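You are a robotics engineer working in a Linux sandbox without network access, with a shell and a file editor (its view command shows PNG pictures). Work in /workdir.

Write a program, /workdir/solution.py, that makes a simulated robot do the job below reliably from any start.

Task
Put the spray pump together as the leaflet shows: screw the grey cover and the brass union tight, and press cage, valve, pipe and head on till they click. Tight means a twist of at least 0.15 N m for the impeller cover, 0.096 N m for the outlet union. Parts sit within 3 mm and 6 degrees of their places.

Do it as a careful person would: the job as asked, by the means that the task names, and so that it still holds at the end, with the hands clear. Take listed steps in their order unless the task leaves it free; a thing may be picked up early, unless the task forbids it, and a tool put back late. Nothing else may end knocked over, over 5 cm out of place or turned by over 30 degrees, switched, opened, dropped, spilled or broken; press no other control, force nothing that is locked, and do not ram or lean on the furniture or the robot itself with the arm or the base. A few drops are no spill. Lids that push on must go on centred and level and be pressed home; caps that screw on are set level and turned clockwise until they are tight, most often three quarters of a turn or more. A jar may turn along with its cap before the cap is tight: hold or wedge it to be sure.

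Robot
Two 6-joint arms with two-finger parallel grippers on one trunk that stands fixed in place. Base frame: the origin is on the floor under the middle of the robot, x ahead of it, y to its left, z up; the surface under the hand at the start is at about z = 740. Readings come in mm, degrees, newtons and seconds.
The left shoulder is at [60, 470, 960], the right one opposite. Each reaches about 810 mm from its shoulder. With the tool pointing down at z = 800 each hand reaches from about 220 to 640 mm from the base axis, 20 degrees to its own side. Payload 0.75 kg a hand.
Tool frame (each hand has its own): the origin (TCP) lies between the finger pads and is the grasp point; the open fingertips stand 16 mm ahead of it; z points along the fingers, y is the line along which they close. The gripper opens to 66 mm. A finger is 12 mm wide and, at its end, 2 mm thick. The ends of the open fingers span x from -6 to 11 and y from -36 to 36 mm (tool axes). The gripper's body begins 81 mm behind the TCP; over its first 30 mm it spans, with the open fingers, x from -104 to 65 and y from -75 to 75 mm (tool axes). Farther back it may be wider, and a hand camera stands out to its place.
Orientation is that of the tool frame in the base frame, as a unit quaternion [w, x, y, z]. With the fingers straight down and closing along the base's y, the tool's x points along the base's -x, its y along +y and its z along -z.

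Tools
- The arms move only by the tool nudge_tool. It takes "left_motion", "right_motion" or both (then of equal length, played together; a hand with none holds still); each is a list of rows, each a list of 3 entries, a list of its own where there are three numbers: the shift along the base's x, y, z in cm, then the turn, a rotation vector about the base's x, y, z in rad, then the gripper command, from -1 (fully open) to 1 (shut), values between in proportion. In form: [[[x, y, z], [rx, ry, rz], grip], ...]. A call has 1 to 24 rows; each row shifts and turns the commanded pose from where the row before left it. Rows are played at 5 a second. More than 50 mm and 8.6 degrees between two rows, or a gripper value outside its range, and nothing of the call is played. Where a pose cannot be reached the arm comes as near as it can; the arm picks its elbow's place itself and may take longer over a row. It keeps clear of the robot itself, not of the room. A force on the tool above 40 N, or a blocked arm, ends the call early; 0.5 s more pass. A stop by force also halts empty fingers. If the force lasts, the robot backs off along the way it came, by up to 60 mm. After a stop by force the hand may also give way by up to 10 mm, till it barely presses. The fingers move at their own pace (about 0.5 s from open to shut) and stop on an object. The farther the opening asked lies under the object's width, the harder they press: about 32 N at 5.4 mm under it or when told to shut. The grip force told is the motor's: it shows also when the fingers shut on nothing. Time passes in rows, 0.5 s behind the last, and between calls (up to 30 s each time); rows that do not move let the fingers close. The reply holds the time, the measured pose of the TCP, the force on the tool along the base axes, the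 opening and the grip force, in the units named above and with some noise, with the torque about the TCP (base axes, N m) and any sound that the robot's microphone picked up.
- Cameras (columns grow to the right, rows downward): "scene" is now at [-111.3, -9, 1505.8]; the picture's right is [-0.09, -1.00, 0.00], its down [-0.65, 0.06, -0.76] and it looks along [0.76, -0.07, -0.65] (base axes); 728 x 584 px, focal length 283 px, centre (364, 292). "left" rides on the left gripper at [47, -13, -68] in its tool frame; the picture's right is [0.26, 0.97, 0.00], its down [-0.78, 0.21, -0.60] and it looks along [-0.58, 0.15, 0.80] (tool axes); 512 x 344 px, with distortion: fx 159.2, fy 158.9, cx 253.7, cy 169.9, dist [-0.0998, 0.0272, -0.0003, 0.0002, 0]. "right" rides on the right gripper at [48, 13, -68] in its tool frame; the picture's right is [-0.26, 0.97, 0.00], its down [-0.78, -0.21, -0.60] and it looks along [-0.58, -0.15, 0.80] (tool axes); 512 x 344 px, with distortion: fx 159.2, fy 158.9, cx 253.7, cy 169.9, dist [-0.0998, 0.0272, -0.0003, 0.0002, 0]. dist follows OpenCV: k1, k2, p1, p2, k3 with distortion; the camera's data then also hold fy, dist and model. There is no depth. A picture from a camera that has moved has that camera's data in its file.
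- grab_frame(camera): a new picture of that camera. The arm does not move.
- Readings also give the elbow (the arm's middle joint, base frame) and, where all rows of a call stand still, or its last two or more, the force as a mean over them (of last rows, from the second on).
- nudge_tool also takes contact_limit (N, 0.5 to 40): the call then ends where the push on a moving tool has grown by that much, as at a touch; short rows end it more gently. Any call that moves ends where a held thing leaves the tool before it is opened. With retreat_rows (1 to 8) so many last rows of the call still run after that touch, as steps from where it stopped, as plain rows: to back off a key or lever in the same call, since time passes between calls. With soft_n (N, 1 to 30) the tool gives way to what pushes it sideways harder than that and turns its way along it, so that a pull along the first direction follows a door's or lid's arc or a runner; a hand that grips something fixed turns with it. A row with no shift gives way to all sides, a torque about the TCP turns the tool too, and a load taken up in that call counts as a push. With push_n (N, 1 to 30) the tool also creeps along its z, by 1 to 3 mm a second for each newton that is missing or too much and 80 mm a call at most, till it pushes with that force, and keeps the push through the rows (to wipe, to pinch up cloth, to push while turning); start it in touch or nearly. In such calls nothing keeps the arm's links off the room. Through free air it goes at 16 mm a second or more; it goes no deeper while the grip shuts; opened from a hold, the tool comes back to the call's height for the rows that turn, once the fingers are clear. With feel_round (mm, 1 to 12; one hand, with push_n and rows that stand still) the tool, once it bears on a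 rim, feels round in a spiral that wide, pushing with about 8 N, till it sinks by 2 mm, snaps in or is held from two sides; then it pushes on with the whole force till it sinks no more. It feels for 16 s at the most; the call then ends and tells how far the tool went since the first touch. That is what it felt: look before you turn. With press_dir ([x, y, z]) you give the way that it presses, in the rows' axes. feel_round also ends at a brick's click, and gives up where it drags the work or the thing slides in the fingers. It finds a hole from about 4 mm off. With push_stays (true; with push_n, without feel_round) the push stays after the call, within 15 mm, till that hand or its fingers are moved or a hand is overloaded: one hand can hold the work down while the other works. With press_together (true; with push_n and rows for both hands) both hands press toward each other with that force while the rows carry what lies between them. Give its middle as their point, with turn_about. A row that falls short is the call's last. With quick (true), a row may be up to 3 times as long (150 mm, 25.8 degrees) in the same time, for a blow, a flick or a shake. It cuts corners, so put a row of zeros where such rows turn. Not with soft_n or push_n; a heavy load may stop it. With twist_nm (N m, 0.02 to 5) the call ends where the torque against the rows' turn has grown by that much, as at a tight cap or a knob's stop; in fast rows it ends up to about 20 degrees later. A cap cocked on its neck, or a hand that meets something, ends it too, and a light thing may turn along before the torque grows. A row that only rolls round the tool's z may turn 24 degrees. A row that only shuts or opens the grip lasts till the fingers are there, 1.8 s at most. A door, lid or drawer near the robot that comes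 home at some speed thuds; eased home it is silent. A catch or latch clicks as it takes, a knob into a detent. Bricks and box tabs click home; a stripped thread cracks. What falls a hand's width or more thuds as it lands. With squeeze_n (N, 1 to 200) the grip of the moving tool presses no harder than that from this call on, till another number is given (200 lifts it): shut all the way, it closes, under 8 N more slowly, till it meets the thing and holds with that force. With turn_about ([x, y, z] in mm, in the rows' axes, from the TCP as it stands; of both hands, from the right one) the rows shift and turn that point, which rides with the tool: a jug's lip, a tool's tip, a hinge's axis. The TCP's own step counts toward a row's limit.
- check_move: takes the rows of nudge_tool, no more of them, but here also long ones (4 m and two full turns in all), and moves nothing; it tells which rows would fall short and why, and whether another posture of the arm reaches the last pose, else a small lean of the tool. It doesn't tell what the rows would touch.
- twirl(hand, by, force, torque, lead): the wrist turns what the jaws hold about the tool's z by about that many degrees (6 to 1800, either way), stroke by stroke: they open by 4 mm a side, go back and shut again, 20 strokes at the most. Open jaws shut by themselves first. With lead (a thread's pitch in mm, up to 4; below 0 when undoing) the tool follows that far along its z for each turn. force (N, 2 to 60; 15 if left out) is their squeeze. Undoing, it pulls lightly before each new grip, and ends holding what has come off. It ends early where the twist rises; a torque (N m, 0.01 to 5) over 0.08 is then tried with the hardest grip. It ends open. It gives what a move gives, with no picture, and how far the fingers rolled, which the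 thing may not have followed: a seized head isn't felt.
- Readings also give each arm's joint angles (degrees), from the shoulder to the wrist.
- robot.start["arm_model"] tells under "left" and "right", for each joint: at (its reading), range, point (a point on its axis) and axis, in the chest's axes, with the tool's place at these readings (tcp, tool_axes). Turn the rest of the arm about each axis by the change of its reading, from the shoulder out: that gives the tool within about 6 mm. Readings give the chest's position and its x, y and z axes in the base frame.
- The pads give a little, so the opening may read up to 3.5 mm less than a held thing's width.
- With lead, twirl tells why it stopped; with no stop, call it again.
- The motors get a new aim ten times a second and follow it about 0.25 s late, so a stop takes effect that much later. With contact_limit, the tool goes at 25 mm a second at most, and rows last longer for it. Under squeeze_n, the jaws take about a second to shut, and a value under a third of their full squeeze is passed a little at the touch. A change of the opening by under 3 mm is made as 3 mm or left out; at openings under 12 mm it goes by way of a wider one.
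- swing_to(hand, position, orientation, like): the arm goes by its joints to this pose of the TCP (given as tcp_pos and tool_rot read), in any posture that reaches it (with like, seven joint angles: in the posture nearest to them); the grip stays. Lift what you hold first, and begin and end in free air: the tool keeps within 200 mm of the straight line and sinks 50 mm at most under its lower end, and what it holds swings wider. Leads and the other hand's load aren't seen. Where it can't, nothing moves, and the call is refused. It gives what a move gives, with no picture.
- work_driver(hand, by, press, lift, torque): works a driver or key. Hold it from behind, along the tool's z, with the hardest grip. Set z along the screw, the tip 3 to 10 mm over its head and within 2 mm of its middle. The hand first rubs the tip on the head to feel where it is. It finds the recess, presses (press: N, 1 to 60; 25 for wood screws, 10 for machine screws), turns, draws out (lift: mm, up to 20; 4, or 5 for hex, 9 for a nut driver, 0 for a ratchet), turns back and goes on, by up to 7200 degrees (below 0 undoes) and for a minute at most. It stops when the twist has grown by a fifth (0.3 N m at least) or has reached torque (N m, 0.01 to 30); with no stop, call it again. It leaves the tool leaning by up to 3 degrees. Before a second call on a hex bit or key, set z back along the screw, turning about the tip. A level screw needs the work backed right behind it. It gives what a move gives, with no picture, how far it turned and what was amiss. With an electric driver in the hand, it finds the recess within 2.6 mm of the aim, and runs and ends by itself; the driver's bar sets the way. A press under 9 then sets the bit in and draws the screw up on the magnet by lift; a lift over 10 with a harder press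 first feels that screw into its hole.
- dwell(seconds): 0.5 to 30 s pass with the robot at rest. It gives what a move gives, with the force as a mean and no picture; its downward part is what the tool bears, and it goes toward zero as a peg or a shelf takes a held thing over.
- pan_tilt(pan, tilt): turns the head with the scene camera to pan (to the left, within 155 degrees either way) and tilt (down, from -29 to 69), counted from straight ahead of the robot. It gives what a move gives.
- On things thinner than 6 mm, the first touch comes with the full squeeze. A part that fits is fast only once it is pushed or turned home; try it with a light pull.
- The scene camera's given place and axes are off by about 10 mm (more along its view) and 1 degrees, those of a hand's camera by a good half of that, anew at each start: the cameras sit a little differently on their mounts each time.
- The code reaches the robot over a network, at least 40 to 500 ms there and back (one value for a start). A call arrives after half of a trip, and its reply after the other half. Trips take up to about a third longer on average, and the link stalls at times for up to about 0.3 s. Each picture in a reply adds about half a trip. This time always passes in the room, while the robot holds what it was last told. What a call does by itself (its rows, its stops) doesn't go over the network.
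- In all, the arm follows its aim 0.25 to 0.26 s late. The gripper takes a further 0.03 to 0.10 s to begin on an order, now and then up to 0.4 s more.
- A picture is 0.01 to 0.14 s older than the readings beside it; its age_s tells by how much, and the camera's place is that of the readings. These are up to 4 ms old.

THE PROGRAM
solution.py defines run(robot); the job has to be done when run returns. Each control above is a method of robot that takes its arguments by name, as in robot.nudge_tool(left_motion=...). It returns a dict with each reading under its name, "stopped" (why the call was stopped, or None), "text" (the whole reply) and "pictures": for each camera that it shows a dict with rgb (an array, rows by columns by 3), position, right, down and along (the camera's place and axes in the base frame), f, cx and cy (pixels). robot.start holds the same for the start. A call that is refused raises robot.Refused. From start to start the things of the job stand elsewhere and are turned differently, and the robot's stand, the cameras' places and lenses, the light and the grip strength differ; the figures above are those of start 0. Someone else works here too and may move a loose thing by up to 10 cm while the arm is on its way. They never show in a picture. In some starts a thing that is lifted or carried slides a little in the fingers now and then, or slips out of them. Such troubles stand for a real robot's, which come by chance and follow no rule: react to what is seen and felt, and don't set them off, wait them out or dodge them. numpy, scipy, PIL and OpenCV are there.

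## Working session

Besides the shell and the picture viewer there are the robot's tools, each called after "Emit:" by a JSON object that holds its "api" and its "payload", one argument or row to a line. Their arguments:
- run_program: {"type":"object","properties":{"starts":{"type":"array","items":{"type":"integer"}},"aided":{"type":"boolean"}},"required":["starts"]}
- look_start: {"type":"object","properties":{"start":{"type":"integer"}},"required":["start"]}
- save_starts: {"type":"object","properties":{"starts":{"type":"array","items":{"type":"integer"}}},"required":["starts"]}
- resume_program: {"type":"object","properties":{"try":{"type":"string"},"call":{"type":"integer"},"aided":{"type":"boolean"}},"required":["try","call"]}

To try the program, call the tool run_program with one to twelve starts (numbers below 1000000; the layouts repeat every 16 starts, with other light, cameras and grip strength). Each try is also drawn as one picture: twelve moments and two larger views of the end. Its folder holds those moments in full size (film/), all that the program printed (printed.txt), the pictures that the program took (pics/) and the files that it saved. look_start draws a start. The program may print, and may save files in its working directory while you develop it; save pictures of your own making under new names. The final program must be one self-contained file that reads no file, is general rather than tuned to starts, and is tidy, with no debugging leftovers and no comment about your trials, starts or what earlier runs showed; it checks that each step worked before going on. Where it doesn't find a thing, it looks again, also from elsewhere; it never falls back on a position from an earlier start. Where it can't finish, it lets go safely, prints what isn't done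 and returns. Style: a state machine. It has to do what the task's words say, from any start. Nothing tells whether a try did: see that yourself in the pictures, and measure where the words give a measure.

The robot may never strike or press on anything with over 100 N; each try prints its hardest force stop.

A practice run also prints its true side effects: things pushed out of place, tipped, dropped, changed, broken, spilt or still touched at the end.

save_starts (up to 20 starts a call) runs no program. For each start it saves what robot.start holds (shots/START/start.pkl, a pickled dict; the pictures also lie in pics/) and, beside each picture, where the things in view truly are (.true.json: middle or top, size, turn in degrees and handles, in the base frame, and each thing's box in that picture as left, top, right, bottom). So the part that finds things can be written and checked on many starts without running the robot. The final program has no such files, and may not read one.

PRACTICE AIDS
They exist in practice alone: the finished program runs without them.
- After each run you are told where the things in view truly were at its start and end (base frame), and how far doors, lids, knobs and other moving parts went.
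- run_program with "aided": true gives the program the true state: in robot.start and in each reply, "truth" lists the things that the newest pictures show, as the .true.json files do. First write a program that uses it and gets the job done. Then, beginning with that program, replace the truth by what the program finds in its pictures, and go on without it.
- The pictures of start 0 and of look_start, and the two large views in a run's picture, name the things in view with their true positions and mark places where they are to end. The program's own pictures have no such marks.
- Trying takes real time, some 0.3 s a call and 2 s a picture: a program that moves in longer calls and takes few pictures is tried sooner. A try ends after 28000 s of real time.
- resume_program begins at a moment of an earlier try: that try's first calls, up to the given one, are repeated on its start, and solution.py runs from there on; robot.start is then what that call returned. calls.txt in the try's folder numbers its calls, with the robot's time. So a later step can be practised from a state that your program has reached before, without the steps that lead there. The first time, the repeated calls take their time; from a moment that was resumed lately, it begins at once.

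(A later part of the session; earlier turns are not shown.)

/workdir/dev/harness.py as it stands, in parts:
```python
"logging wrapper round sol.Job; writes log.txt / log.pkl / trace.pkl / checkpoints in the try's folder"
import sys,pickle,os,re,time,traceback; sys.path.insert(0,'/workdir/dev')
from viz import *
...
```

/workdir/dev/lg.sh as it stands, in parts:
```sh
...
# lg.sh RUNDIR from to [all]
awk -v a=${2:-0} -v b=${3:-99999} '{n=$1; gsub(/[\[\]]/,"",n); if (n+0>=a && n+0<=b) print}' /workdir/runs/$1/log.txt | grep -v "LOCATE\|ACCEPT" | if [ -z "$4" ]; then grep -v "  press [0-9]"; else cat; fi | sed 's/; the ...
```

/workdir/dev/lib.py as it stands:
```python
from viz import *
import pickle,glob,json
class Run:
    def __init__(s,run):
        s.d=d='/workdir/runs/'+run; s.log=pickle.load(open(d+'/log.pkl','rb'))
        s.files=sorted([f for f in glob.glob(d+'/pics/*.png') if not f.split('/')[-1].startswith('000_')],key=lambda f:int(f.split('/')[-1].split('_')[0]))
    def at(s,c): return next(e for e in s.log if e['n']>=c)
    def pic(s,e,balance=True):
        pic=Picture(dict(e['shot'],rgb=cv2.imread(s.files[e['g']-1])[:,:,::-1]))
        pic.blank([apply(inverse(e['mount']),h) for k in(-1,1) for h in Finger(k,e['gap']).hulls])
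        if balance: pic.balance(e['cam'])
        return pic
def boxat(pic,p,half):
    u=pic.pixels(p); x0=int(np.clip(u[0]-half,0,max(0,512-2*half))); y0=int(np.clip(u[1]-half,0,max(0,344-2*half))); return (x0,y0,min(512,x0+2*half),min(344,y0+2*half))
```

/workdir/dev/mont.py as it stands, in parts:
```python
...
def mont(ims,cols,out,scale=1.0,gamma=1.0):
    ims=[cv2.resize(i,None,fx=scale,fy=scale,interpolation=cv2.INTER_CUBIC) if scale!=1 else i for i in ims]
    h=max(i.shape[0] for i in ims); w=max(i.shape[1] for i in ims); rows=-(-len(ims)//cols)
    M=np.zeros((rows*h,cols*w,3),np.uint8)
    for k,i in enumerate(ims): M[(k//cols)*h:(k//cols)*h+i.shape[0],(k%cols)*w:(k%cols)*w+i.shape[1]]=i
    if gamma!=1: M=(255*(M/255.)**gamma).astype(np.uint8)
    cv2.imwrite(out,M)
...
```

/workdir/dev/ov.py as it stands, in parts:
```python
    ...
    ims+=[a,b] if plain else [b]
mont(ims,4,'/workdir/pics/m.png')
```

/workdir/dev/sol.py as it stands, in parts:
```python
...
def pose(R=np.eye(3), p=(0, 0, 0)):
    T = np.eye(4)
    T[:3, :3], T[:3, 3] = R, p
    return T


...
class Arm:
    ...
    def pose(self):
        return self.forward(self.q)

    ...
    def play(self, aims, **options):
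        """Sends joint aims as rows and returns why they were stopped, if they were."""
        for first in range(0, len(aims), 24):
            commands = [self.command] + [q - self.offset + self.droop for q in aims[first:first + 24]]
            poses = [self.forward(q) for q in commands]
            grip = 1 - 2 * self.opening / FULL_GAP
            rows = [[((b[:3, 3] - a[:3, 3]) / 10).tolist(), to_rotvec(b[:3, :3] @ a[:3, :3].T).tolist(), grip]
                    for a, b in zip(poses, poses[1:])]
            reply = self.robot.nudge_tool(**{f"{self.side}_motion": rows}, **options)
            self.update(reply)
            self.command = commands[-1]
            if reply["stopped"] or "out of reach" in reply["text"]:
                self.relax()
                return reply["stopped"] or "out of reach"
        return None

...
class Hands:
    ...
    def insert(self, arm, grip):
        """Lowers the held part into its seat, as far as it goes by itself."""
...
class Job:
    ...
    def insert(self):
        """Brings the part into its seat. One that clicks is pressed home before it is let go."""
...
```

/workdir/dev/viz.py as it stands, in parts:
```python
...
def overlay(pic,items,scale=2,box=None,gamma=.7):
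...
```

Emit:
{"api": "run_program", "payload": {
  "starts": [33,34,36,37,38,39,40,41,43,44,45,46],
  "aided": true
}}

```text
start 33: the program ran to its end; ended at 546 s after 278 calls; force stops 0; side effects: none; picture: runs/047_start33/film.png
truly, at the start (base frame, mm): pump body middle [547.0, -74.0, 771.0], turned -175.0 degrees; impeller middle [515.0, 83.0, 774.0], turned 177.0 degrees; seal ring middle [524.0, 199.0, 763.0], turned -94.0 degrees; coarse filter ring middle [650.0, 69.0, 753.0], turned 165.0 degrees; fine filter ring middle [635.0, 195.0, 755.0], turned 24.0 degrees; impeller cover middle [541.0, 310.0, 769.0], turned 59.0 degrees; filter cage middle [625.0, 271.0, 765.0], turned -77.0 degrees; outlet union middle [535.0, -162.0, 753.0], turned 172.0 degrees; check valve middle [510.0, -345.0, 751.0], turned -75.0 degrees; riser pipe middle [597.0, -211.0, 783.0], turned -90.0 degrees; spray head middle [562.0, -307.0, 764.0], turned -83.0 degrees; filter board middle [565.0, 196.0, 752.0], turned -94.0 degrees; riser board middle [559.0, -249.0, 750.0], turned -90.0 degrees
truly, at the end (base frame, mm): pump body middle [284.0, 1.0, 771.0], turned -89.0 degrees; impeller middle [284.0, 23.0, 781.0], turned 158.0 degrees; seal ring middle [391.0, 211.0, 742.0], turned -101.0 degrees; coarse filter ring middle [650.0, 70.0, 753.0], turned 165.0 degrees; fine filter ring middle [634.0, 195.0, 755.0], turned 24.0 degrees; impeller cover middle [540.0, 310.0, 769.0], turned 59.0 degrees; filter cage middle [625.0, 272.0, 765.0], turned -78.0 degrees; outlet union middle [535.0, -162.0, 753.0], turned 172.0 degrees; check valve middle [510.0, -345.0, 751.0], turned -75.0 degrees; riser pipe middle [597.0, -211.0,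 783.0], turned -90.0 degrees; spray head middle [562.0, -307.0, 764.0], turned -83.0 degrees; riser board middle [559.0, -249.0, 750.0], turned -90.0 degrees; filter board middle [565.0, 196.0, 752.0], turned -94.0 degrees
body: the right arm was stopped (stopped in row 4 (right hand): the held thing left the tool; the commanded pose is now the measured one)
seal: the left arm was stopped (stopped in row 4 (left hand): the held thing left the tool; the commanded pose is now the measured one)
seal: there is no way to take it
seal: there is no way to take it
seal: there is no way to take it
seal: there is no way to take it
seal: there is no way to take it
seal: there is no way to take it
seal: there is no way to take it
Not done: seal, cover, blue ring, white ring, cage, union, valve, pipe, head

start 34: the program ran to its end; ended at 524 s after 346 calls; force stops 0; side effects: none; picture: runs/047_start34/film.png
truly, at the start (base frame, mm): pump body middle [534.0, -98.0, 771.0], turned -13.0 degrees; impeller middle [450.0, 46.0, 754.0], turned -44.0 degrees; seal ring middle [517.0, 186.0, 763.0], turned -90.0 degrees; coarse filter ring middle [590.0, 167.0, 756.0], turned 61.0 degrees; fine filter ring middle [462.0, 111.0, 752.0], turned 84.0 degrees; impeller cover middle [466.0, 287.0, 767.0], turned 172.0 degrees; filter cage middle [583.0, 266.0, 765.0], turned 172.0 degrees; outlet union middle [502.0, -256.0, 762.0], turned -158.0 degrees; check valve middle [492.0, -316.0, 760.0], turned -91.0 degrees; riser pipe middle [591.0, -215.0, 783.0], turned -87.0 degrees; spray head middle [591.0, -319.0, 764.0], turned 89.0 degrees; filter board middle [559.0, 186.0, 752.0], turned -90.0 degrees; riser board middle [555.0, -255.0, 750.0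], turned -87.0 degrees
truly, at the end (base frame, mm): pump body middle [277.0, 1.0, 771.0], turned -89.0 degrees; impeller middle [277.0, 23.0, 781.0], turned -151.0 degrees; seal ring middle [276.0, 23.0, 794.0], turned 80.0 degrees; coarse filter ring middle [583.0, 171.0, 756.0], turned 62.0 degrees; fine filter ring middle [456.0, 114.0, 752.0], turned 90.0 degrees; impeller cover middle [458.0, 300.0, 766.0], turned -179.0 degrees; filter cage middle [577.0, 268.0, 765.0], turned 172.0 degrees; outlet union middle [502.0, -256.0, 762.0], turned -158.0 degrees; check valve middle [492.0, -316.0, 760.0], turned -91.0 degrees; riser pipe middle [591.0, -215.0, 783.0], turned -87.0 degrees; spray head middle [591.0, -319.0, 764.0], turned 89.0 degrees; riser board middle [555.0, -255.0, 750.0], turned -87.0 degrees; filter board middle [552.0, 190.0, 752.0], turned -90.0 degrees
seal: it is not in the hand
seal: it is not in the hand
seal: row 1 steps farther than a row can; nothing moved
seal: row 1 steps farther than a row can; nothing moved
seal: row 1 steps farther than a row can; nothing moved
seal: row 1 steps farther than a row can; nothing moved
seal: row 1 steps farther than a row can; nothing moved
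seal: row 1 steps farther than a row can; nothing moved
seal: row 1 steps farther than a row can; nothing moved
seal: row 1 steps farther than a row can; nothing moved
seal: row 1 steps farther than a row can; nothing moved
seal: row 1 steps farther than a row can; nothing moved
seal: row 1 steps farther than a row can; nothing moved
seal: row 1 steps farther than a row can; nothing moved
seal: row 1 steps farther than a row can; nothing moved
seal: row 1 steps farther than a row can; nothing moved
seal: row 1 steps farther than a row can; nothing moved
seal: row 1 steps farther than a row can; nothing moved
seal: row 1 steps farther than a row can; nothing moved
Not done: seal, cover, blue ring, white ring, cage, union, valve, pipe, head

start 36: the program ran to its end; ended at 1775 s after 1187 calls; force stops 0; side effects: none; picture: runs/047_start36/film.png
truly, at the start (base frame, mm): pump body middle [550.0, -69.0, 771.0], turned 30.0 degrees; impeller middle [507.0, 121.0, 774.0], turned -96.0 degrees; seal ring middle [515.0, 201.0, 763.0], turned -96.0 degrees; coarse filter ring middle [590.0, 112.0, 756.0], turned -96.0 degrees; fine filter ring middle [582.0, 199.0, 755.0], turned -105.0 degrees; impeller cover middle [531.0, 312.0, 769.0], turned 16.0 degrees; filter cage middle [642.0, 265.0, 765.0], turned 49.0 degrees; outlet union middle [549.0, -229.0, 762.0], turned 88.0 degrees; check valve middle [412.0, -280.0, 751.0], turned -8.0 degrees; riser pipe middle [590.0, -194.0, 783.0], turned -89.0 degrees; spray head middle [622.0, -296.0, 764.0], turned -9.0 degrees; folded yellow t-shirt middle [570.0, 776.0, 750.0], turned -91.0 degrees
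truly, at the end (base frame, mm): pump body middle [283.0, -23.0, 771.0], turned -164.0 degrees; seal ring middle [304.0, -17.0, 794.0], turned 87.0 degrees; coarse filter ring middle [304.0, -16.0, 815.0], turned -179.0 degrees; fine filter ring middle [304.0, -16.0, 828.0], turned -91.0 degrees; impeller cover middle [304.0, -17.0, 815.0], turned -88.0 degrees; filter cage middle [304.0, -17.0, 824.0], turned -47.0 degrees; outlet union middle [241.0, -35.0, 804.0], turned -176.0 degrees; check valve middle [241.0, -35.0, 829.0], turned -102.0 degrees; riser pipe middle [241.0, -35.0, 871.0], turned -51.0 degrees; spray head middle [242.0, -35.0, 909.0], turned 40.0 degrees; riser board middle [553.0, -231.0, 750.0], turned -90.0 degrees; filter board middle [550.0, 200.0, 752.0], turned -97.0 degrees
seal: it is not in the hand
seal: it is not in the hand
seal: it is not to be seen at its seat
seal: the left arm was stopped (stopped in row 4 (left hand): the held thing left the tool; the commanded pose is now the measured one)
seal: it is not in the hand
seal: it is not to be seen at its seat
cover: turned by 759 degrees to a twist of 0.49 N m
blue ring: it is not in the hand
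white ring: it is not in the hand
union: turned by 1120 degrees to a twist of 0.36 N m
The pump is put together.

start 37: the program ran to its end; ended at 2130 s after 1168 calls; force stops 0; side effects: none; picture: runs/047_start37/film.png
truly, at the start (base frame, mm): pump body middle [601.0, -80.0, 771.0], turned -21.0 degrees; impeller middle [546.0, 102.0, 774.0], turned -60.0 degrees; seal ring middle [517.0, 186.0, 763.0], turned -90.0 degrees; coarse filter ring middle [592.0, 169.0, 756.0], turned -82.0 degrees; fine filter ring middle [475.0, 100.0, 755.0], turned -81.0 degrees; impeller cover middle [517.0, 269.0, 769.0], turned -90.0 degrees; filter cage middle [614.0, 287.0, 765.0], turned 110.0 degrees; check valve middle [564.0, -266.0, 760.0], turned -54.0 degrees; riser pipe middle [592.0, -220.0, 783.0], turned -87.0 degrees; spray head middle [572.0, -318.0, 764.0], turned -84.0 degrees; riser board middle [556.0, -260.0, 750.0], turned -87.0 degrees; filter board middle [559.0, 186.0, 752.0], turned -90.0 degrees
truly, at the end (base frame, mm): pump body middle [299.0, 11.0, 771.0], turned -114.0 degrees; seal ring middle [308.0, 31.0, 794.0], turned -46.0 degrees; coarse filter ring middle [307.0, 31.0, 815.0], turned -103.0 degrees; fine filter ring middle [307.0, 31.0, 828.0], turned -86.0 degrees; impeller cover middle [308.0, 32.0, 815.0], turned -153.0 degrees; filter cage middle [308.0, 32.0, 824.0], turned 56.0 degrees; outlet union middle [281.0, -28.0, 804.0], turned -38.0 degrees; check valve middle [281.0, -28.0, 829.0], turned 49.0 degrees; riser pipe middle [281.0, -28.0, 872.0], turned -51.0 degrees; spray head middle [281.0, -28.0, 909.0], turned -50.0 degrees; riser board middle [553.0, -262.0, 750.0], turned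 -87.0 degrees; filter board middle [558.0, 187.0, 752.0], turned -90.0 degrees
seal: it is not in the hand
cover: turned by 743 degrees to a twist of 0.52 N m
white ring: it is not in the hand
white ring: the left arm was stopped (stopped in row 7 (left hand): the held thing left the tool; the commanded pose is now the measured one)
union: turned by 1191 degrees to a twist of 0.39 N m
valve: something is in the fingers' way
The pump is put together.

start 38: the program ran to its end; ended at 812 s after 545 calls; force stops 0; side effects: none; picture: runs/047_start38/film.png
truly, at the start (base frame, mm): pump body middle [525.0, -106.0, 771.0], turned 170.0 degrees; impeller middle [465.0, 91.0, 765.0], turned 176.0 degrees; seal ring middle [517.0, 186.0, 763.0], turned -90.0 degrees; coarse filter ring middle [573.0, 91.0, 756.0], turned -132.0 degrees; fine filter ring middle [622.0, 160.0, 755.0], turned 80.0 degrees; impeller cover middle [517.0, 269.0, 769.0], turned -90.0 degrees; filter cage middle [601.0, 269.0, 765.0], turned -90.0 degrees; outlet union middle [568.0, -203.0, 762.0], turned -3.0 degrees; check valve middle [552.0, -263.0, 760.0], turned 13.0 degrees; riser pipe middle [603.0, -214.0, 783.0], turned -93.0 degrees; spray head middle [720.0, -198.0, 755.0], turned 107.0 degrees; filter board middle [559.0, 186.0, 752.0], turned -90.0 degrees
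truly, at the end (base frame, mm): pump body middle [270.0, 15.0, 771.0], turned -152.0 degrees; seal ring middle [291.0, 24.0, 794.0], turned 0.0 degrees; coarse filter ring middle [289.0, 25.0, 815.0], turned -100.0 degrees; fine filter ring middle [622.0, 160.0, 755.0], turned 80.0 degrees; impeller cover middle [290.0, 25.0, 815.0], turned -178.0 degrees; filter cage middle [601.0, 269.0, 765.0], turned -90.0 degrees; outlet union middle [568.0, -203.0, 762.0], turned -3.0 degrees; check valve middle [552.0, -263.0, 760.0], turned 13.0 degrees; riser pipe middle [603.0, -214.0, 783.0], turned -93.0 degrees; spray head middle [720.0, -198.0, 755.0], turned 107.0 degrees; riser board middle [563.0, -250.0, 750.0], turned -93.0 degrees; filter board middle [559.0, 186.0, 752.0], turned -90.0 degrees
seal: the left arm was stopped (stopped in row 4 (left hand): the held thing left the tool; the commanded pose is now the measured one)
seal: it is not in the hand
cover: turned by 793 degrees to a twist of 0.49 N m
blue ring: a pose is out of reach
blue ring: a pose is out of reach
blue ring: a pose is out of reach
blue ring: a pose is out of reach
blue ring: a pose is out of reach
blue ring: a pose is out of reach
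blue ring: a pose is out of reach
blue ring: a pose is out of reach
blue ring: a pose is out of reach
blue ring: a pose is out of reach
blue ring: a pose is out of reach
blue ring: a pose is out of reach
blue ring: a pose is out of reach
blue ring: a pose is out of reach
blue ring: a pose is out of reach
blue ring: a pose is out of reach
blue ring: a pose is out of reach
blue ring: a pose is out of reach
blue ring: a pose is out of reach
Not done: blue ring, white ring, cage, union, valve, pipe, head

start 39: the program ran to its end; ended at 1641 s after 885 calls; force stops 0; side effects: none; picture: runs/047_start39/film.png
truly, at the start (base frame, mm): pump body middle [509.0, -32.0, 771.0], turned 136.0 degrees; impeller middle [485.0, 84.0, 774.0], turned -166.0 degrees; seal ring middle [516.0, 181.0, 763.0], turned -92.0 degrees; coarse filter ring middle [639.0, 80.0, 756.0], turned 136.0 degrees; fine filter ring middle [600.0, 178.0, 755.0], turned -92.0 degrees; impeller cover middle [508.0, 258.0, 769.0], turned -88.0 degrees; filter cage middle [625.0, 290.0, 765.0], turned 6.0 degrees; outlet union middle [499.0, -187.0, 762.0], turned -162.0 degrees; check valve middle [509.0, -246.0, 760.0], turned 44.0 degrees; riser pipe middle [607.0, -217.0, 783.0], turned -98.0 degrees; spray head middle [570.0, -268.0, 764.0], turned -9.0 degrees; filter board middle [558.0, 179.0, 752.0], turned -92.0 degrees
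truly, at the end (base frame, mm): pump body middle [270.0, 4.0, 771.0], turned -103.0 degrees; impeller cover middle [275.0, 25.0, 815.0], turned -135.0 degrees; filter cage middle [275.0, 25.0, 824.0], turned -43.0 degrees; outlet union middle [226.0, 25.0, 754.0], turned -106.0 degrees; check valve middle [509.0, -246.0, 760.0], turned 44.0 degrees; riser pipe middle [607.0, -217.0, 783.0], turned -98.0 degrees; spray head middle [570.0, -268.0, 764.0], turned -9.0 degrees; riser board middle [564.0, -250.0, 750.0], turned -98.0 degrees; filter board middle [552.0, 182.0, 752.0], turned -92.0 degrees
seal: it is not in the hand
cover: turned by 739 degrees to a twist of 0.50 N m
white ring: it is not in the hand
union: it is not to be seen at its seat
Not done: union, valve, pipe, head

start 40: the program ran to its end; ended at 1824 s after 1143 calls; force stops 0; side effects: none; picture: runs/047_start40/film.png
truly, at the start (base frame, mm): pump body middle [594.0, -25.0, 771.0], turned -9.0 degrees; impeller middle [486.0, 113.0, 774.0], turned 138.0 degrees; seal ring middle [515.0, 197.0, 763.0], turned -87.0 degrees; coarse filter ring middle [639.0, 136.0, 756.0], turned 51.0 degrees; fine filter ring middle [629.0, 207.0, 755.0], turned -86.0 degrees; impeller cover middle [528.0, 302.0, 769.0], turned 89.0 degrees; filter cage middle [630.0, 295.0, 765.0], turned -161.0 degrees; outlet union middle [498.0, -261.0, 762.0], turned 96.0 degrees; check valve middle [536.0, -142.0, 751.0], turned -105.0 degrees; riser pipe middle [597.0, -211.0, 783.0], turned -90.0 degrees; spray head middle [567.0, -306.0, 764.0], turned -61.0 degrees; folded yellow t-shirt middle [570.0, 777.0, 750.0], turned -91.0 degrees
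truly, at the end (base frame, mm): pump body middle [264.0, 25.0, 771.0], turned -176.0 degrees; seal ring middle [286.0, 27.0, 794.0], turned 26.0 degrees; coarse filter ring middle [286.0, 26.0, 815.0], turned 161.0 degrees; fine filter ring middle [286.0, 26.0, 828.0], turned -129.0 degrees; impeller cover middle [286.0, 27.0, 815.0], turned 39.0 degrees; filter cage middle [286.0, 27.0, 824.0], turned 149.0 degrees; outlet union middle [409.0, -207.0, 753.0], turned 128.0 degrees; check valve middle [536.0, -142.0, 751.0], turned -105.0 degrees; riser pipe middle [597.0, -211.0, 783.0], turned -90.0 degrees; spray head middle [567.0, -306.0, 764.0], turned -61.0 degrees; riser board middle [559.0, -249.0, 750.0], turned -90.0 degrees; filter board middle [555.0, 200.0, 752.0], turned -88.0 degrees
seal: it is not in the hand
seal: it is not in the hand
cover: turned by 813 degrees to a twist of 0.59 N m
blue ring: the body is not to be seen
union: the right arm was stopped (stopped in row 8 (right hand): the held thing left the tool; the commanded pose is now the measured one)
union: the right arm was stopped (stopped in row 8 (right hand): the held thing left the tool; the commanded pose is now the measured one)
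union: the right arm was stopped (stopped in row 7 (right hand): the held thing left the tool; the commanded pose is now the measured one)
Not done: union, valve, pipe, head

start 41: the program ran to its end; ended at 373 s after 227 calls; force stops 0; side effects: none; picture: runs/047_start41/film.png
truly, at the start (base frame, mm): pump body middle [525.0, -53.0, 771.0], turned 122.0 degrees; impeller middle [503.0, 116.0, 774.0], turned -96.0 degrees; seal ring middle [511.0, 195.0, 763.0], turned -96.0 degrees; coarse filter ring middle [637.0, 111.0, 754.0], turned -110.0 degrees; fine filter ring middle [576.0, 187.0, 755.0], turned 38.0 degrees; impeller cover middle [479.0, 281.0, 769.0], turned -169.0 degrees; filter cage middle [637.0, 315.0, 761.0], turned -110.0 degrees; outlet union middle [502.0, -252.0, 762.0], turned -136.0 degrees; check valve middle [615.0, -303.0, 760.0], turned -3.0 degrees; riser pipe middle [606.0, -234.0, 783.0], turned -106.0 degrees; spray head middle [561.0, -302.0, 764.0], turned 112.0 degrees; filter board middle [553.0, 191.0, 752.0], turned -96.0 degrees; riser board middle [559.0, -261.0, 750.0], turned -106.0 degrees
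truly, at the end (base frame, mm): pump body middle [286.0, 1.0, 771.0], turned -89.0 degrees; impeller middle [286.0, 23.0, 781.0], turned -116.0 degrees; seal ring middle [391.0, 208.0, 742.0], turned -103.0 degrees; coarse filter ring middle [637.0, 111.0, 754.0], turned -110.0 degrees; fine filter ring middle [576.0, 187.0, 755.0], turned 37.0 degrees; impeller cover middle [479.0, 282.0, 769.0], turned -170.0 degrees; filter cage middle [637.0, 315.0, 761.0], turned -110.0 degrees; outlet union middle [502.0, -252.0, 762.0], turned -136.0 degrees; check valve middle [615.0, -303.0, 760.0], turned -3.0 degrees; riser pipe middle [606.0, -234.0, 783.0], turned -106.0 degrees; spray head middle [561.0, -302.0, 764.0], turned 112.0 degrees; riser board middle [559.0, -261.0, 750.0], turned -106.0 degrees; filter board middle [552.0, 192.0, 752.0], turned -96.0 degrees
seal: the left arm was stopped (stopped in row 4 (left hand): the held thing left the tool; the commanded pose is now the measured one)
seal: there is no way to take it
seal: there is no way to take it
seal: there is no way to take it
seal: there is no way to take it
seal: there is no way to take it
seal: there is no way to take it
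seal: there is no way to take it
Not done: seal, cover, blue ring, white ring, cage, union, valve, pipe, head

start 43: the program ran to its end; ended at 418 s after 264 calls; force stops 0; side effects: none; picture: runs/047_start43/film.png
truly, at the start (base frame, mm): pump body middle [587.0, -41.0, 771.0], turned -39.0 degrees; impeller middle [546.0, 79.0, 774.0], turned 28.0 degrees; seal ring middle [509.0, 177.0, 763.0], turned -87.0 degrees; coarse filter ring middle [631.0, 65.0, 756.0], turned 171.0 degrees; fine filter ring middle [630.0, 198.0, 755.0], turned -1.0 degrees; impeller cover middle [505.0, 260.0, 769.0], turned -87.0 degrees; filter cage middle [587.0, 290.0, 765.0], turned 32.0 degrees; outlet union middle [608.0, -240.0, 762.0], turned -89.0 degrees; check valve middle [633.0, -317.0, 753.0], turned 3.0 degrees; riser pipe middle [585.0, -196.0, 783.0], turned -78.0 degrees; spray head middle [486.0, -166.0, 755.0], turned -80.0 degrees; filter board middle [551.0, 179.0, 752.0], turned -87.0 degrees
truly, at the end (base frame, mm): pump body middle [290.0, 2.0, 771.0], turned -90.0 degrees; impeller middle [290.0, 25.0, 781.0], turned 21.0 degrees; seal ring middle [395.0, 210.0, 742.0], turned -93.0 degrees; coarse filter ring middle [631.0, 65.0, 756.0], turned 171.0 degrees; fine filter ring middle [630.0, 198.0, 755.0], turned -1.0 degrees; impeller cover middle [505.0, 260.0, 769.0], turned -87.0 degrees; filter cage middle [587.0, 290.0, 765.0], turned 32.0 degrees; outlet union middle [608.0, -240.0, 762.0], turned -89.0 degrees; check valve middle [633.0, -317.0, 753.0], turned 3.0 degrees; riser pipe middle [585.0, -196.0, 783.0], turned -78.0 degrees; spray head middle [486.0, -166.0, 755.0], turned -80.0 degrees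; riser board middle [556.0, -241.0, 750.0], turned -78.0 degrees; filter board middle [551.0, 180.0, 752.0], turned -87.0 degrees
seal: the left arm was stopped (stopped in row 4 (left hand): the held thing left the tool; the commanded pose is now the measured one)
seal: there is no way to take it
seal: there is no way to take it
seal: there is no way to take it
seal: there is no way to take it
seal: there is no way to take it
seal: there is no way to take it
seal: there is no way to take it
Not done: seal, cover, blue ring, white ring, cage, union, valve, pipe, head

start 44: the program ran to its end; ended at 1766 s after 1195 calls; force stops 0; side effects: none; picture: runs/047_start44/film.png
truly, at the start (base frame, mm): pump body middle [509.0, -56.0, 771.0], turned 177.0 degrees; impeller middle [557.0, 130.0, 774.0], turned -93.0 degrees; seal ring middle [517.0, 186.0, 763.0], turned -90.0 degrees; coarse filter ring middle [625.0, 163.0, 756.0], turned -164.0 degrees; fine filter ring middle [653.0, 267.0, 752.0], turned -89.0 degrees; impeller cover middle [466.0, 280.0, 767.0], turned -116.0 degrees; filter cage middle [573.0, 277.0, 765.0], turned 178.0 degrees; outlet union middle [420.0, -415.0, 753.0], turned -130.0 degrees; check valve middle [552.0, -189.0, 760.0], turned -120.0 degrees; riser pipe middle [597.0, -211.0, 783.0], turned -90.0 degrees; spray head middle [538.0, -314.0, 764.0], turned -139.0 degrees; filter board middle [559.0, 186.0, 752.0], turned -90.0 degrees; riser board middle [559.0, -249.0, 750.0], turned -90.0 degrees; pump leaflet middle [795.0, -12.0, 873.0], turned -84.0 degrees
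truly, at the end (base frame, mm): pump body middle [264.0, 36.0, 771.0], turned 175.0 degrees; impeller cover middle [286.0, 34.0, 815.0], turned 91.0 degrees; filter cage middle [286.0, 34.0, 824.0], turned 117.0 degrees; outlet union middle [221.0, 40.0, 804.0], turned -64.0 degrees; check valve middle [221.0, 40.0, 829.0], turned -17.0 degrees; riser pipe middle [221.0, 39.0, 871.0], turned -56.0 degrees; spray head middle [221.0, 39.0, 909.0], turned -90.0 degrees; riser board middle [570.0, -268.0, 750.0], turned -100.0 degrees; filter board middle [552.0, 190.0, 752.0], turned -90.0 degrees
seal: it is not in the hand
seal: it is not in the hand
seal: it is not in the hand
seal: it is not in the hand
cover: turned by 820 degrees to a twist of 0.53 N m
blue ring: the body is not to be seen
union: the right arm was stopped (stopped in row 5 (right hand): the held thing left the tool; the commanded pose is now the measured one)
union: turned by 1102 degrees to a twist of 0.43 N m
The pump is put together.

start 45: the program ran to its end; ended at 2567 s after 1544 calls; force stops 1, the hardest at 40 N; side effects: none; picture: runs/047_start45/film.png
truly, at the start (base frame, mm): pump body middle [574.0, -93.0, 771.0], turned 66.0 degrees; impeller middle [503.0, 54.0, 774.0], turned -92.0 degrees; seal ring middle [505.0, 133.0, 763.0], turned -92.0 degrees; coarse filter ring middle [603.0, 27.0, 756.0], turned -178.0 degrees; fine filter ring middle [637.0, 111.0, 753.0], turned 89.0 degrees; impeller cover middle [472.0, 245.0, 767.0], turned 17.0 degrees; filter cage middle [608.0, 262.0, 762.0], turned 158.0 degrees; outlet union middle [551.0, -312.0, 762.0], turned 155.0 degrees; check valve middle [472.0, -400.0, 751.0], turned 93.0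 degrees; riser pipe middle [596.0, -263.0, 783.0], turned -92.0 degrees; spray head middle [642.0, -381.0, 755.0], turned -16.0 degrees; riser board middle [556.0, -300.0, 750.0], turned -92.0 degrees; filter board middle [547.0, 132.0, 752.0], turned -92.0 degrees
truly, at the end (base frame, mm): pump body middle [385.0, 141.0, 771.0], turned 156.0 degrees; coarse filter ring middle [406.0, 132.0, 815.0], turned -119.0 degrees; impeller cover middle [405.0, 132.0, 815.0], turned -102.0 degrees; filter cage middle [405.0, 132.0, 824.0], turned 173.0 degrees; outlet union middle [346.0, 159.0, 804.0], turned 54.0 degrees; check valve middle [390.0, -206.0, 760.0], turned -173.0 degrees; riser pipe middle [596.0, -263.0, 783.0], turned -92.0 degrees; spray head middle [642.0, -381.0, 755.0], turned -16.0 degrees; riser board middle [556.0, -300.0, 750.0], turned -92.0 degrees; filter board middle [546.0, 134.0, 752.0], turned -92.0 degrees; folded yellow t-shirt middle [570.0, 726.0, 750.0], turned -91.0 degrees
seal: it is not in the hand
cover: turned by 735 degrees to a twist of 0.50 N m
union: turned by 1209 degrees to a twist of 0.34 N m
Not done: valve, pipe, head

start 46: the program ran to its end; ended at 1845 s after 1498 calls; force stops 0; side effects: none; picture: runs/047_start46/film.png
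truly, at the start (base frame, mm): pump body middle [599.0, -57.0, 771.0], turned 37.0 degrees; impeller middle [550.0, 103.0, 774.0], turned -7.0 degrees; seal ring middle [515.0, 186.0, 763.0], turned -87.0 degrees; coarse filter ring middle [636.0, 88.0, 756.0], turned 77.0 degrees; fine filter ring middle [596.0, 208.0, 755.0], turned 97.0 degrees; impeller cover middle [475.0, 259.0, 769.0], turned 23.0 degrees; filter cage middle [645.0, 295.0, 762.0], turned -111.0 degrees; outlet union middle [550.0, -264.0, 762.0], turned 5.0 degrees; check valve middle [544.0, -302.0, 760.0], turned 98.0 degrees; riser pipe middle [590.0, -219.0, 783.0], turned -91.0 degrees; spray head middle [603.0, -278.0, 764.0], turned 160.0 degrees; folded yellow t-shirt middle [570.0, 776.0, 750.0], turned -91.0 degrees; riser board middle [551.0, -256.0, 750.0], turned -91.0 degrees
truly, at the end (base frame, mm): pump body middle [288.0, 4.0, 771.0], turned -83.0 degrees; coarse filter ring middle [286.0, 26.0, 815.0], turned -43.0 degrees; fine filter ring middle [285.0, 26.0, 828.0], turned 180.0 degrees; impeller cover middle [285.0, 26.0, 815.0], turned -43.0 degrees; filter cage middle [387.0, 216.0, 756.0], turned 25.0 degrees; outlet union middle [550.0, -264.0, 762.0], turned 5.0 degrees; check valve middle [544.0, -302.0, 760.0], turned 98.0 degrees; riser pipe middle [590.0, -219.0, 783.0], turned -91.0 degrees; spray head middle [603.0, -278.0, 764.0], turned 160.0 degrees; riser board middle [551.0, -256.0, 750.0], turned -91.0 degrees; filter board middle [554.0, 189.0, 752.0], turned -88.0 degrees
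cover: turned by 757 degrees to a twist of 0.52 N m
white ring: it is not in the hand
cage: it does not go in
cage: it does not go in
cage: it does not go in
cage: it does not go in
cage: it does not go in
cage: it does not go in
cage: it does not go in
Not done: cage, union, valve, pipe, head
```

```bash
cd /workdir
awk 'NR%8==1' /tmp/mon.txt | head -20; for s in 33 41 43 34 44; do echo "== $s"; a=$(grep -n "FETCH seal" runs/047_start$s/log.txt | head -1 | cut -d: -f1); tail -n +$a runs/047_start$s/log.txt | grep -v "LOCATE\|ACCEPT\|press [0-9]\|CHECK_BASE" | sed 's/; the commanded pose.*//; s/  */ /g; s/\[ /[/g; s/ \]/]/g; s/\. / /g; s/\.\]/]/g; s/ cpu=[0-9]*//; s/nudge_tool //' | cut -c1-140 | head -9; done
```

```text
15:57:05 320 3664 0.54 1
16:05:05 1055 2929 1.07 21
16:13:05 842 3142 0.79 15
16:21:06 890 3093 0.55 15
16:29:06 833 3150 0.15 13
16:37:06 609 3374 0.27 7
16:45:06 367 3617 0.08 1
== 33
[187] FETCH seal t=381
[187] hold left slant 0 cost 5 direct 1.0
[203] took gap 50.6 F 1.3 pad[0.5 0.2 -0.9] axis[2 0 -57] seal 0.85/90/0.4
[204] ! stopped in row 4 (left hand): the held thing left the tool
[205] TROUBLE fetch the left arm was stopped (stopped in row 4 (left hand): the held thing left the tool
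[205] RECOVER seal est[521 199 772]/2/-132 true[520 201 769]/1/176
[207] held gap 49.9 F -1.6 est[514 203 789]/2/-85 true[513 205 787]/2/176 pad[0.1 0.1 0.5] axis[2 0 -57] seal 0.71/90/2.0
[209] held gap 49.9 F -1.4 est[389 207 791]/2/-119 true[389 210 790]/2/169 pad[0.7 0 1.1] axis[3 -0 -57] seal 0.87/90/1.1
[214] touch F [-3.5 3.3 9.9] short by [1.4 -0.4 5.6]
== 41
[135] FETCH seal t=236
[135] hold left slant 0 cost 4 direct 1.0
[152] took gap 50.7 F 1.5 pad[0.5 -0.3 -1.9] axis[-0 0 -57] seal 0.84/90/0.4
[153] ! stopped in row 4 (left hand): the held thing left the tool
[154] TROUBLE fetch the left arm was stopped (stopped in row 4 (left hand): the held thing left the tool
[154] RECOVER seal est[508 196 777]/1/-131 true[508 198 774]/1/174
[156] held gap 50.2 F -2.3 est[501 202 795]/3/-7 true[501 202 793]/3/174 pad[0.6 -0.8 -0.3] axis[-0 2 -57] seal 0.72/91/2.3
[158] held gap 50.2 F -1.3 est[391 212 791]/2/24 true[392 210 790]/2/167 pad[0.5 -0.7 0.2] axis[1 2 -57] seal 0.70/91/0.8
[163] touch F [-3.2 2.3 11.5] short by [0.4 -1.4 6.5]
== 43
[167] FETCH seal t=268
[167] hold left slant 0 cost 4 direct 1.0
[191] took gap 50.7 F 0.1 pad[-1.3 1.8 -3.8] axis[2 2 -57] seal 0.78/88/0.6
[192] ! stopped in row 4 (left hand): the held thing left the tool
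[193] TROUBLE fetch the left arm was stopped (stopped in row 4 (left hand): the held thing left the tool
[193] RECOVER seal est[502 181 773]/0/126 true[508 180 770]/1/-177
[195] held gap 49.9 F -2.5 est[495 187 790]/2/-30 true[501 185 788]/3/-177 pad[-1.1 1 -2] axis[2 2 -57] seal 0.65/87/2.6
[197] held gap 49.9 F -1.9 est[391 209 790]/1/-2 true[398 208 789]/2/178 pad[-1 1.5 -1.4] axis[3 2 -57] seal 0.69/88/1.1
[200] touch F [-3 4 13.7] short by [-1.9 1.2 8.1]
== 34
[139] FETCH seal t=250
[139] hold left slant 10 cost 5 direct 1.0
[155] ! stopped in row 4 (left hand): the held thing left the tool
[157] took gap 49.8 F 6.7 pad[-0.7 0.3 -0] axis[-9 -1 -56] seal 0.80/92/0.6
[159] unseen seal seal 0.10/92/0.9
[159] TROUBLE fetch it is not in the hand
[159] RECOVER seal est[516 192 787]/1/129 true[556 153 759]/161/-94
[161] unseen seal seal 0.17/92/0.6
[169] adopt seal est[563 151 764]/21/-150 true[556 153 759]/161/-94
== 44
[166] FETCH seal t=265
[166] hold left slant 10 cost 5 direct 1.0
[181] ! stopped in row 4 (left hand): the held thing left the tool
[183] took gap 49.8 F 6.2 pad[-0 0.7 0.1] axis[-10 -0 -56] seal 0.85/91/0.5
[185] unseen seal seal 0.11/91/1.0
[185] TROUBLE fetch it is not in the hand
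[185] RECOVER seal est[517 181 788]/0/-26 true[553 177 757]/15/-159
[187] unseen seal seal 0.11/90/1.6
[196] adopt seal est[562 166 758]/13/-27 true[553 177 757]/15/-159
```

```bash
cd /workdir && cat > dev/part.sh <<'E'
#!/bin/bash
# part.sh RUNDIR part : the log lines of one step
awk -v p="$2" '/^\[[0-9]+\] [A-Z_]+ /&&$2!="TROUBLE"{on=index($0,$2" "p)>0} on' /workdir/runs/$1/log.txt | grep -v "LOCATE\|ACCEPT\|press [0-9]\|CHECK_BASE" | sed 's/; the commanded pose.*//; s/  */ /g; s/\[ /[/g; s/ \]/]/g; s/\. / /g; s/\.\]/]/g; s/ cpu=[0-9]*//; s/nudge_tool //; s/stopped in row \([0-9]*\) ([a-z]* hand): /r\1 /; s/the held thing left the tool/LEFT/' | cut -c1-${3:-150}
E
chmod +x dev/part.sh; for s in 34 36 37 38 39 40 44 45 46; do echo "== $s"; dev/part.sh 047_start$s seal 110 | grep "took\|LEFT\|RECOVER\|hold \|touch" | grep -v TROUBLE | sed 's/axis.*//; s/est.*true/true/' | awk '!s[$0]++' | head -22 | tr '\n' ';' | sed 's/hold/\nhold/g' | cut -c1-260; echo; done
```

```text
== 34
[139] 
hold left slant 10 cost 5 direct 1.0;[155] ! r4 LEFT;[157] took gap 49.8 F 6.7 pad[-0.7 0.3 -0] ;[159] RECOVER seal true[556 153 759]/161/-94;[169] 
hold left slant -10 cost 9 direct 1.0;[184] took gap 49.8 F 2.2 pad[-1.2 -0.4 1.2] ;[203] ! r1 LEFT;[206] ! r4 LEFT;[328] RECOVER seal true[276 23 794]/180/-10;[329] RECOVER seal true[276 23 794]/180/-10;[330] RECOVER seal true[276 23 794]/180/-10;[331] RECOVE

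== 36
[149] 
hold left slant 0 cost 4 direct 1.0;[164] ! r4 LEFT;[166] took gap 49.8 F 6.6 pad[-0.1 0.1 -0.2] ;[168] RECOVER seal true[574 133 760]/22/-57;[178] 
hold left slant -10 cost 7 direct 1.0;[200] ! r3 LEFT;[202] took gap 49.8 F 5.2 pad[-0.7 0.1 0.2] ;[207] RECOVER seal true[286 112.3 18.2]/21;[219] RECOVER seal true[286 112.3 18.2]/21;[236] 
hold left slant 10 cost 11 direct 1.0;[253] took gap 50.4 F 1.3 pad[-0.4 0.2 0.7] ;[254] ! r4 LEFT;[255] RECOVER seal true[572 133 760]/22/-54;[265] 
hold left slant -20 cost 16 direct 1.0;[281] ! r4 LEFT;[283] took gap 49.6 F 4.7 pad[-0.2 -0.3 1.3] ;[288] RECOVER seal true[283 112.3 18.2]/22;[300] RECOVER seal true[283 112.3 18.2]/22;[317] 
hold left slant 0 cost 17 direct 1.0;[338] took gap 50.4 F -0.5 pad[1.1 -0.6 -0.4] ;[364] touch F [-1.9 4.9 7.7] short by [0 -1.1 3.4];

== 37
[155] 
hold left slant 0 cost 4 direct 1.0;[172] took gap 50.6 F 3.3 pad[-0.7 0.2 -0.1] ;[174] RECOVER seal true[516 187 763]/0/-179;[184] 
hold left slant 0 cost 5 direct 1.0;[202] took gap 50.4 F 3.2 pad[0.1 -0.1 1.1] ;[238] touch F [-0.5 0.2 5.2] short by [0.4 -0.6 3];

== 38
[147] 
hold left slant 0 cost 4 direct 1.0;[166] took gap 50.5 F 1.4 pad[0.1 -0.1 0.3] ;[167] ! r4 LEFT;[168] RECOVER seal true[513 189 767]/2/-180;[178] 
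hold left slant 0 cost 10 direct 1.0;[195] touch F [-4.3 3.3 6.2] short by [0.9 -0.6 1.9];[202] took gap 50.5 F 1.7 pad[1 -0.1 2] ;[204] RECOVER seal true[506 193 761]/24/-180;[215] 
hold left slant 10 cost 14 direct 1.0;[233] touch F [-3.4 0.6 5.5] short by [1.1 -0.5 2.3];[242] took gap 50.0 F 2.0 pad[-1.3 0.9 4.1] ;

== 39
[149] 
hold left slant 0 cost 5 direct 1.0;[166] ! r4 LEFT;[168] took gap 49.8 F 7.4 pad[-0.1 0 -1.8] ;[170] RECOVER seal true[515 182 763]/7/-171;[181] 
hold left slant -10 cost 6 direct 1.0;[199] took gap 50.4 F 2.2 pad[-0.3 0.8 -1.8] ;

== 40
[137] 
hold left slant 0 cost 4 direct 1.0;[159] took gap 50.6 F 1.1 pad[-0.2 0.4 0.6] ;[161] RECOVER seal true[514 197 763]/0/-174;[171] 
hold left slant 0 cost 6 direct 1.0;[190] took gap 50.2 F 0.8 pad[-0.8 -0.3 -0.3] ;[192] RECOVER seal true[514 199 763]/0/-178;[202] 
hold left slant 0 cost 7 direct 1.0;[223] took gap 50.6 F 1.1 pad[0.1 1.2 0.3] ;

== 44
[166] 
hold left slant 10 cost 5 direct 1.0;[181] ! r4 LEFT;[183] took gap 49.8 F 6.2 pad[-0 0.7 0.1] ;[185] RECOVER seal true[553 177 757]/15/-159;[196] 
hold left slant -20 cost 13 direct 1.0;[217] took gap 50.0 F 1.9 pad[-0.5 1.2 1] ;[219] RECOVER seal true[553 178 757]/15/-156;[230] 
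hold left slant -30 cost 21 direct 1.0;[255] took gap 49.7 F 2.4 pad[-0.9 1.6 3.8] ;[257] RECOVER seal true[553 179 757]/15/-149;[269] 
hold left slant 20 cost 22 direct 1.0;[285] took gap 50.7 F 0.7 pad[1.4 -0.2 0.4] ;[287] RECOVER seal true[553 179 757]/15/-150;[298] 
hold left slant 30 cost 28 direct 1.0;[310] touch F [-4.4 2.2 4.1] short by [0.4 -1 1.4];[313] took gap 49.7 F 3.4 pad[-0.5 -0.2 2.8] ;

== 45
[130] 
hold left slant 10 cost 6 direct 1.0;[147] took gap 50.2 F 2.0 pad[-0 0.1 -1] ;[178] touch F [-5.5 8.6 4.9] short by [1.4 0.5 5];[219] 
hold left slant 0 cost 10 direct 1.0;[236] took gap 58.9 F 1.6 pad[0.6 0.1 -0.6] ;[238] RECOVER seal true[-1.1 -10.5 81.2]/23;

== 46
[131] 
hold left slant 0 cost 4 direct 1.0;[146] took gap 50.4 F 2.6 pad[-0.9 0.8 0.8] ;
```

```bash
cd /workdir && cat > /tmp/a.py <<'E'
import sys; sys.path.insert(0,'/workdir/dev')
from lib import *
ims=[]
for r,cs in (('34',(146,153,157)),('44',(172,179,183)),('33',(194,201,203))):
    R=Run('047_start'+r)
    for c in cs:
        e=R.at(c); pic=R.pic(e,False); pic.free[:]=1; im=overlay(pic,[],3,(175,80,335,220),.6); cv2.putText(im,'%s %d gap %.1f'%(r,e['n'],e['gap']),(3,14),0,.5,(0,255,255),1); ims.append(im)
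mont(ims,3,'/workdir/pics/m.png')
E
python3 /tmp/a.py
```

```text
(no output)
```

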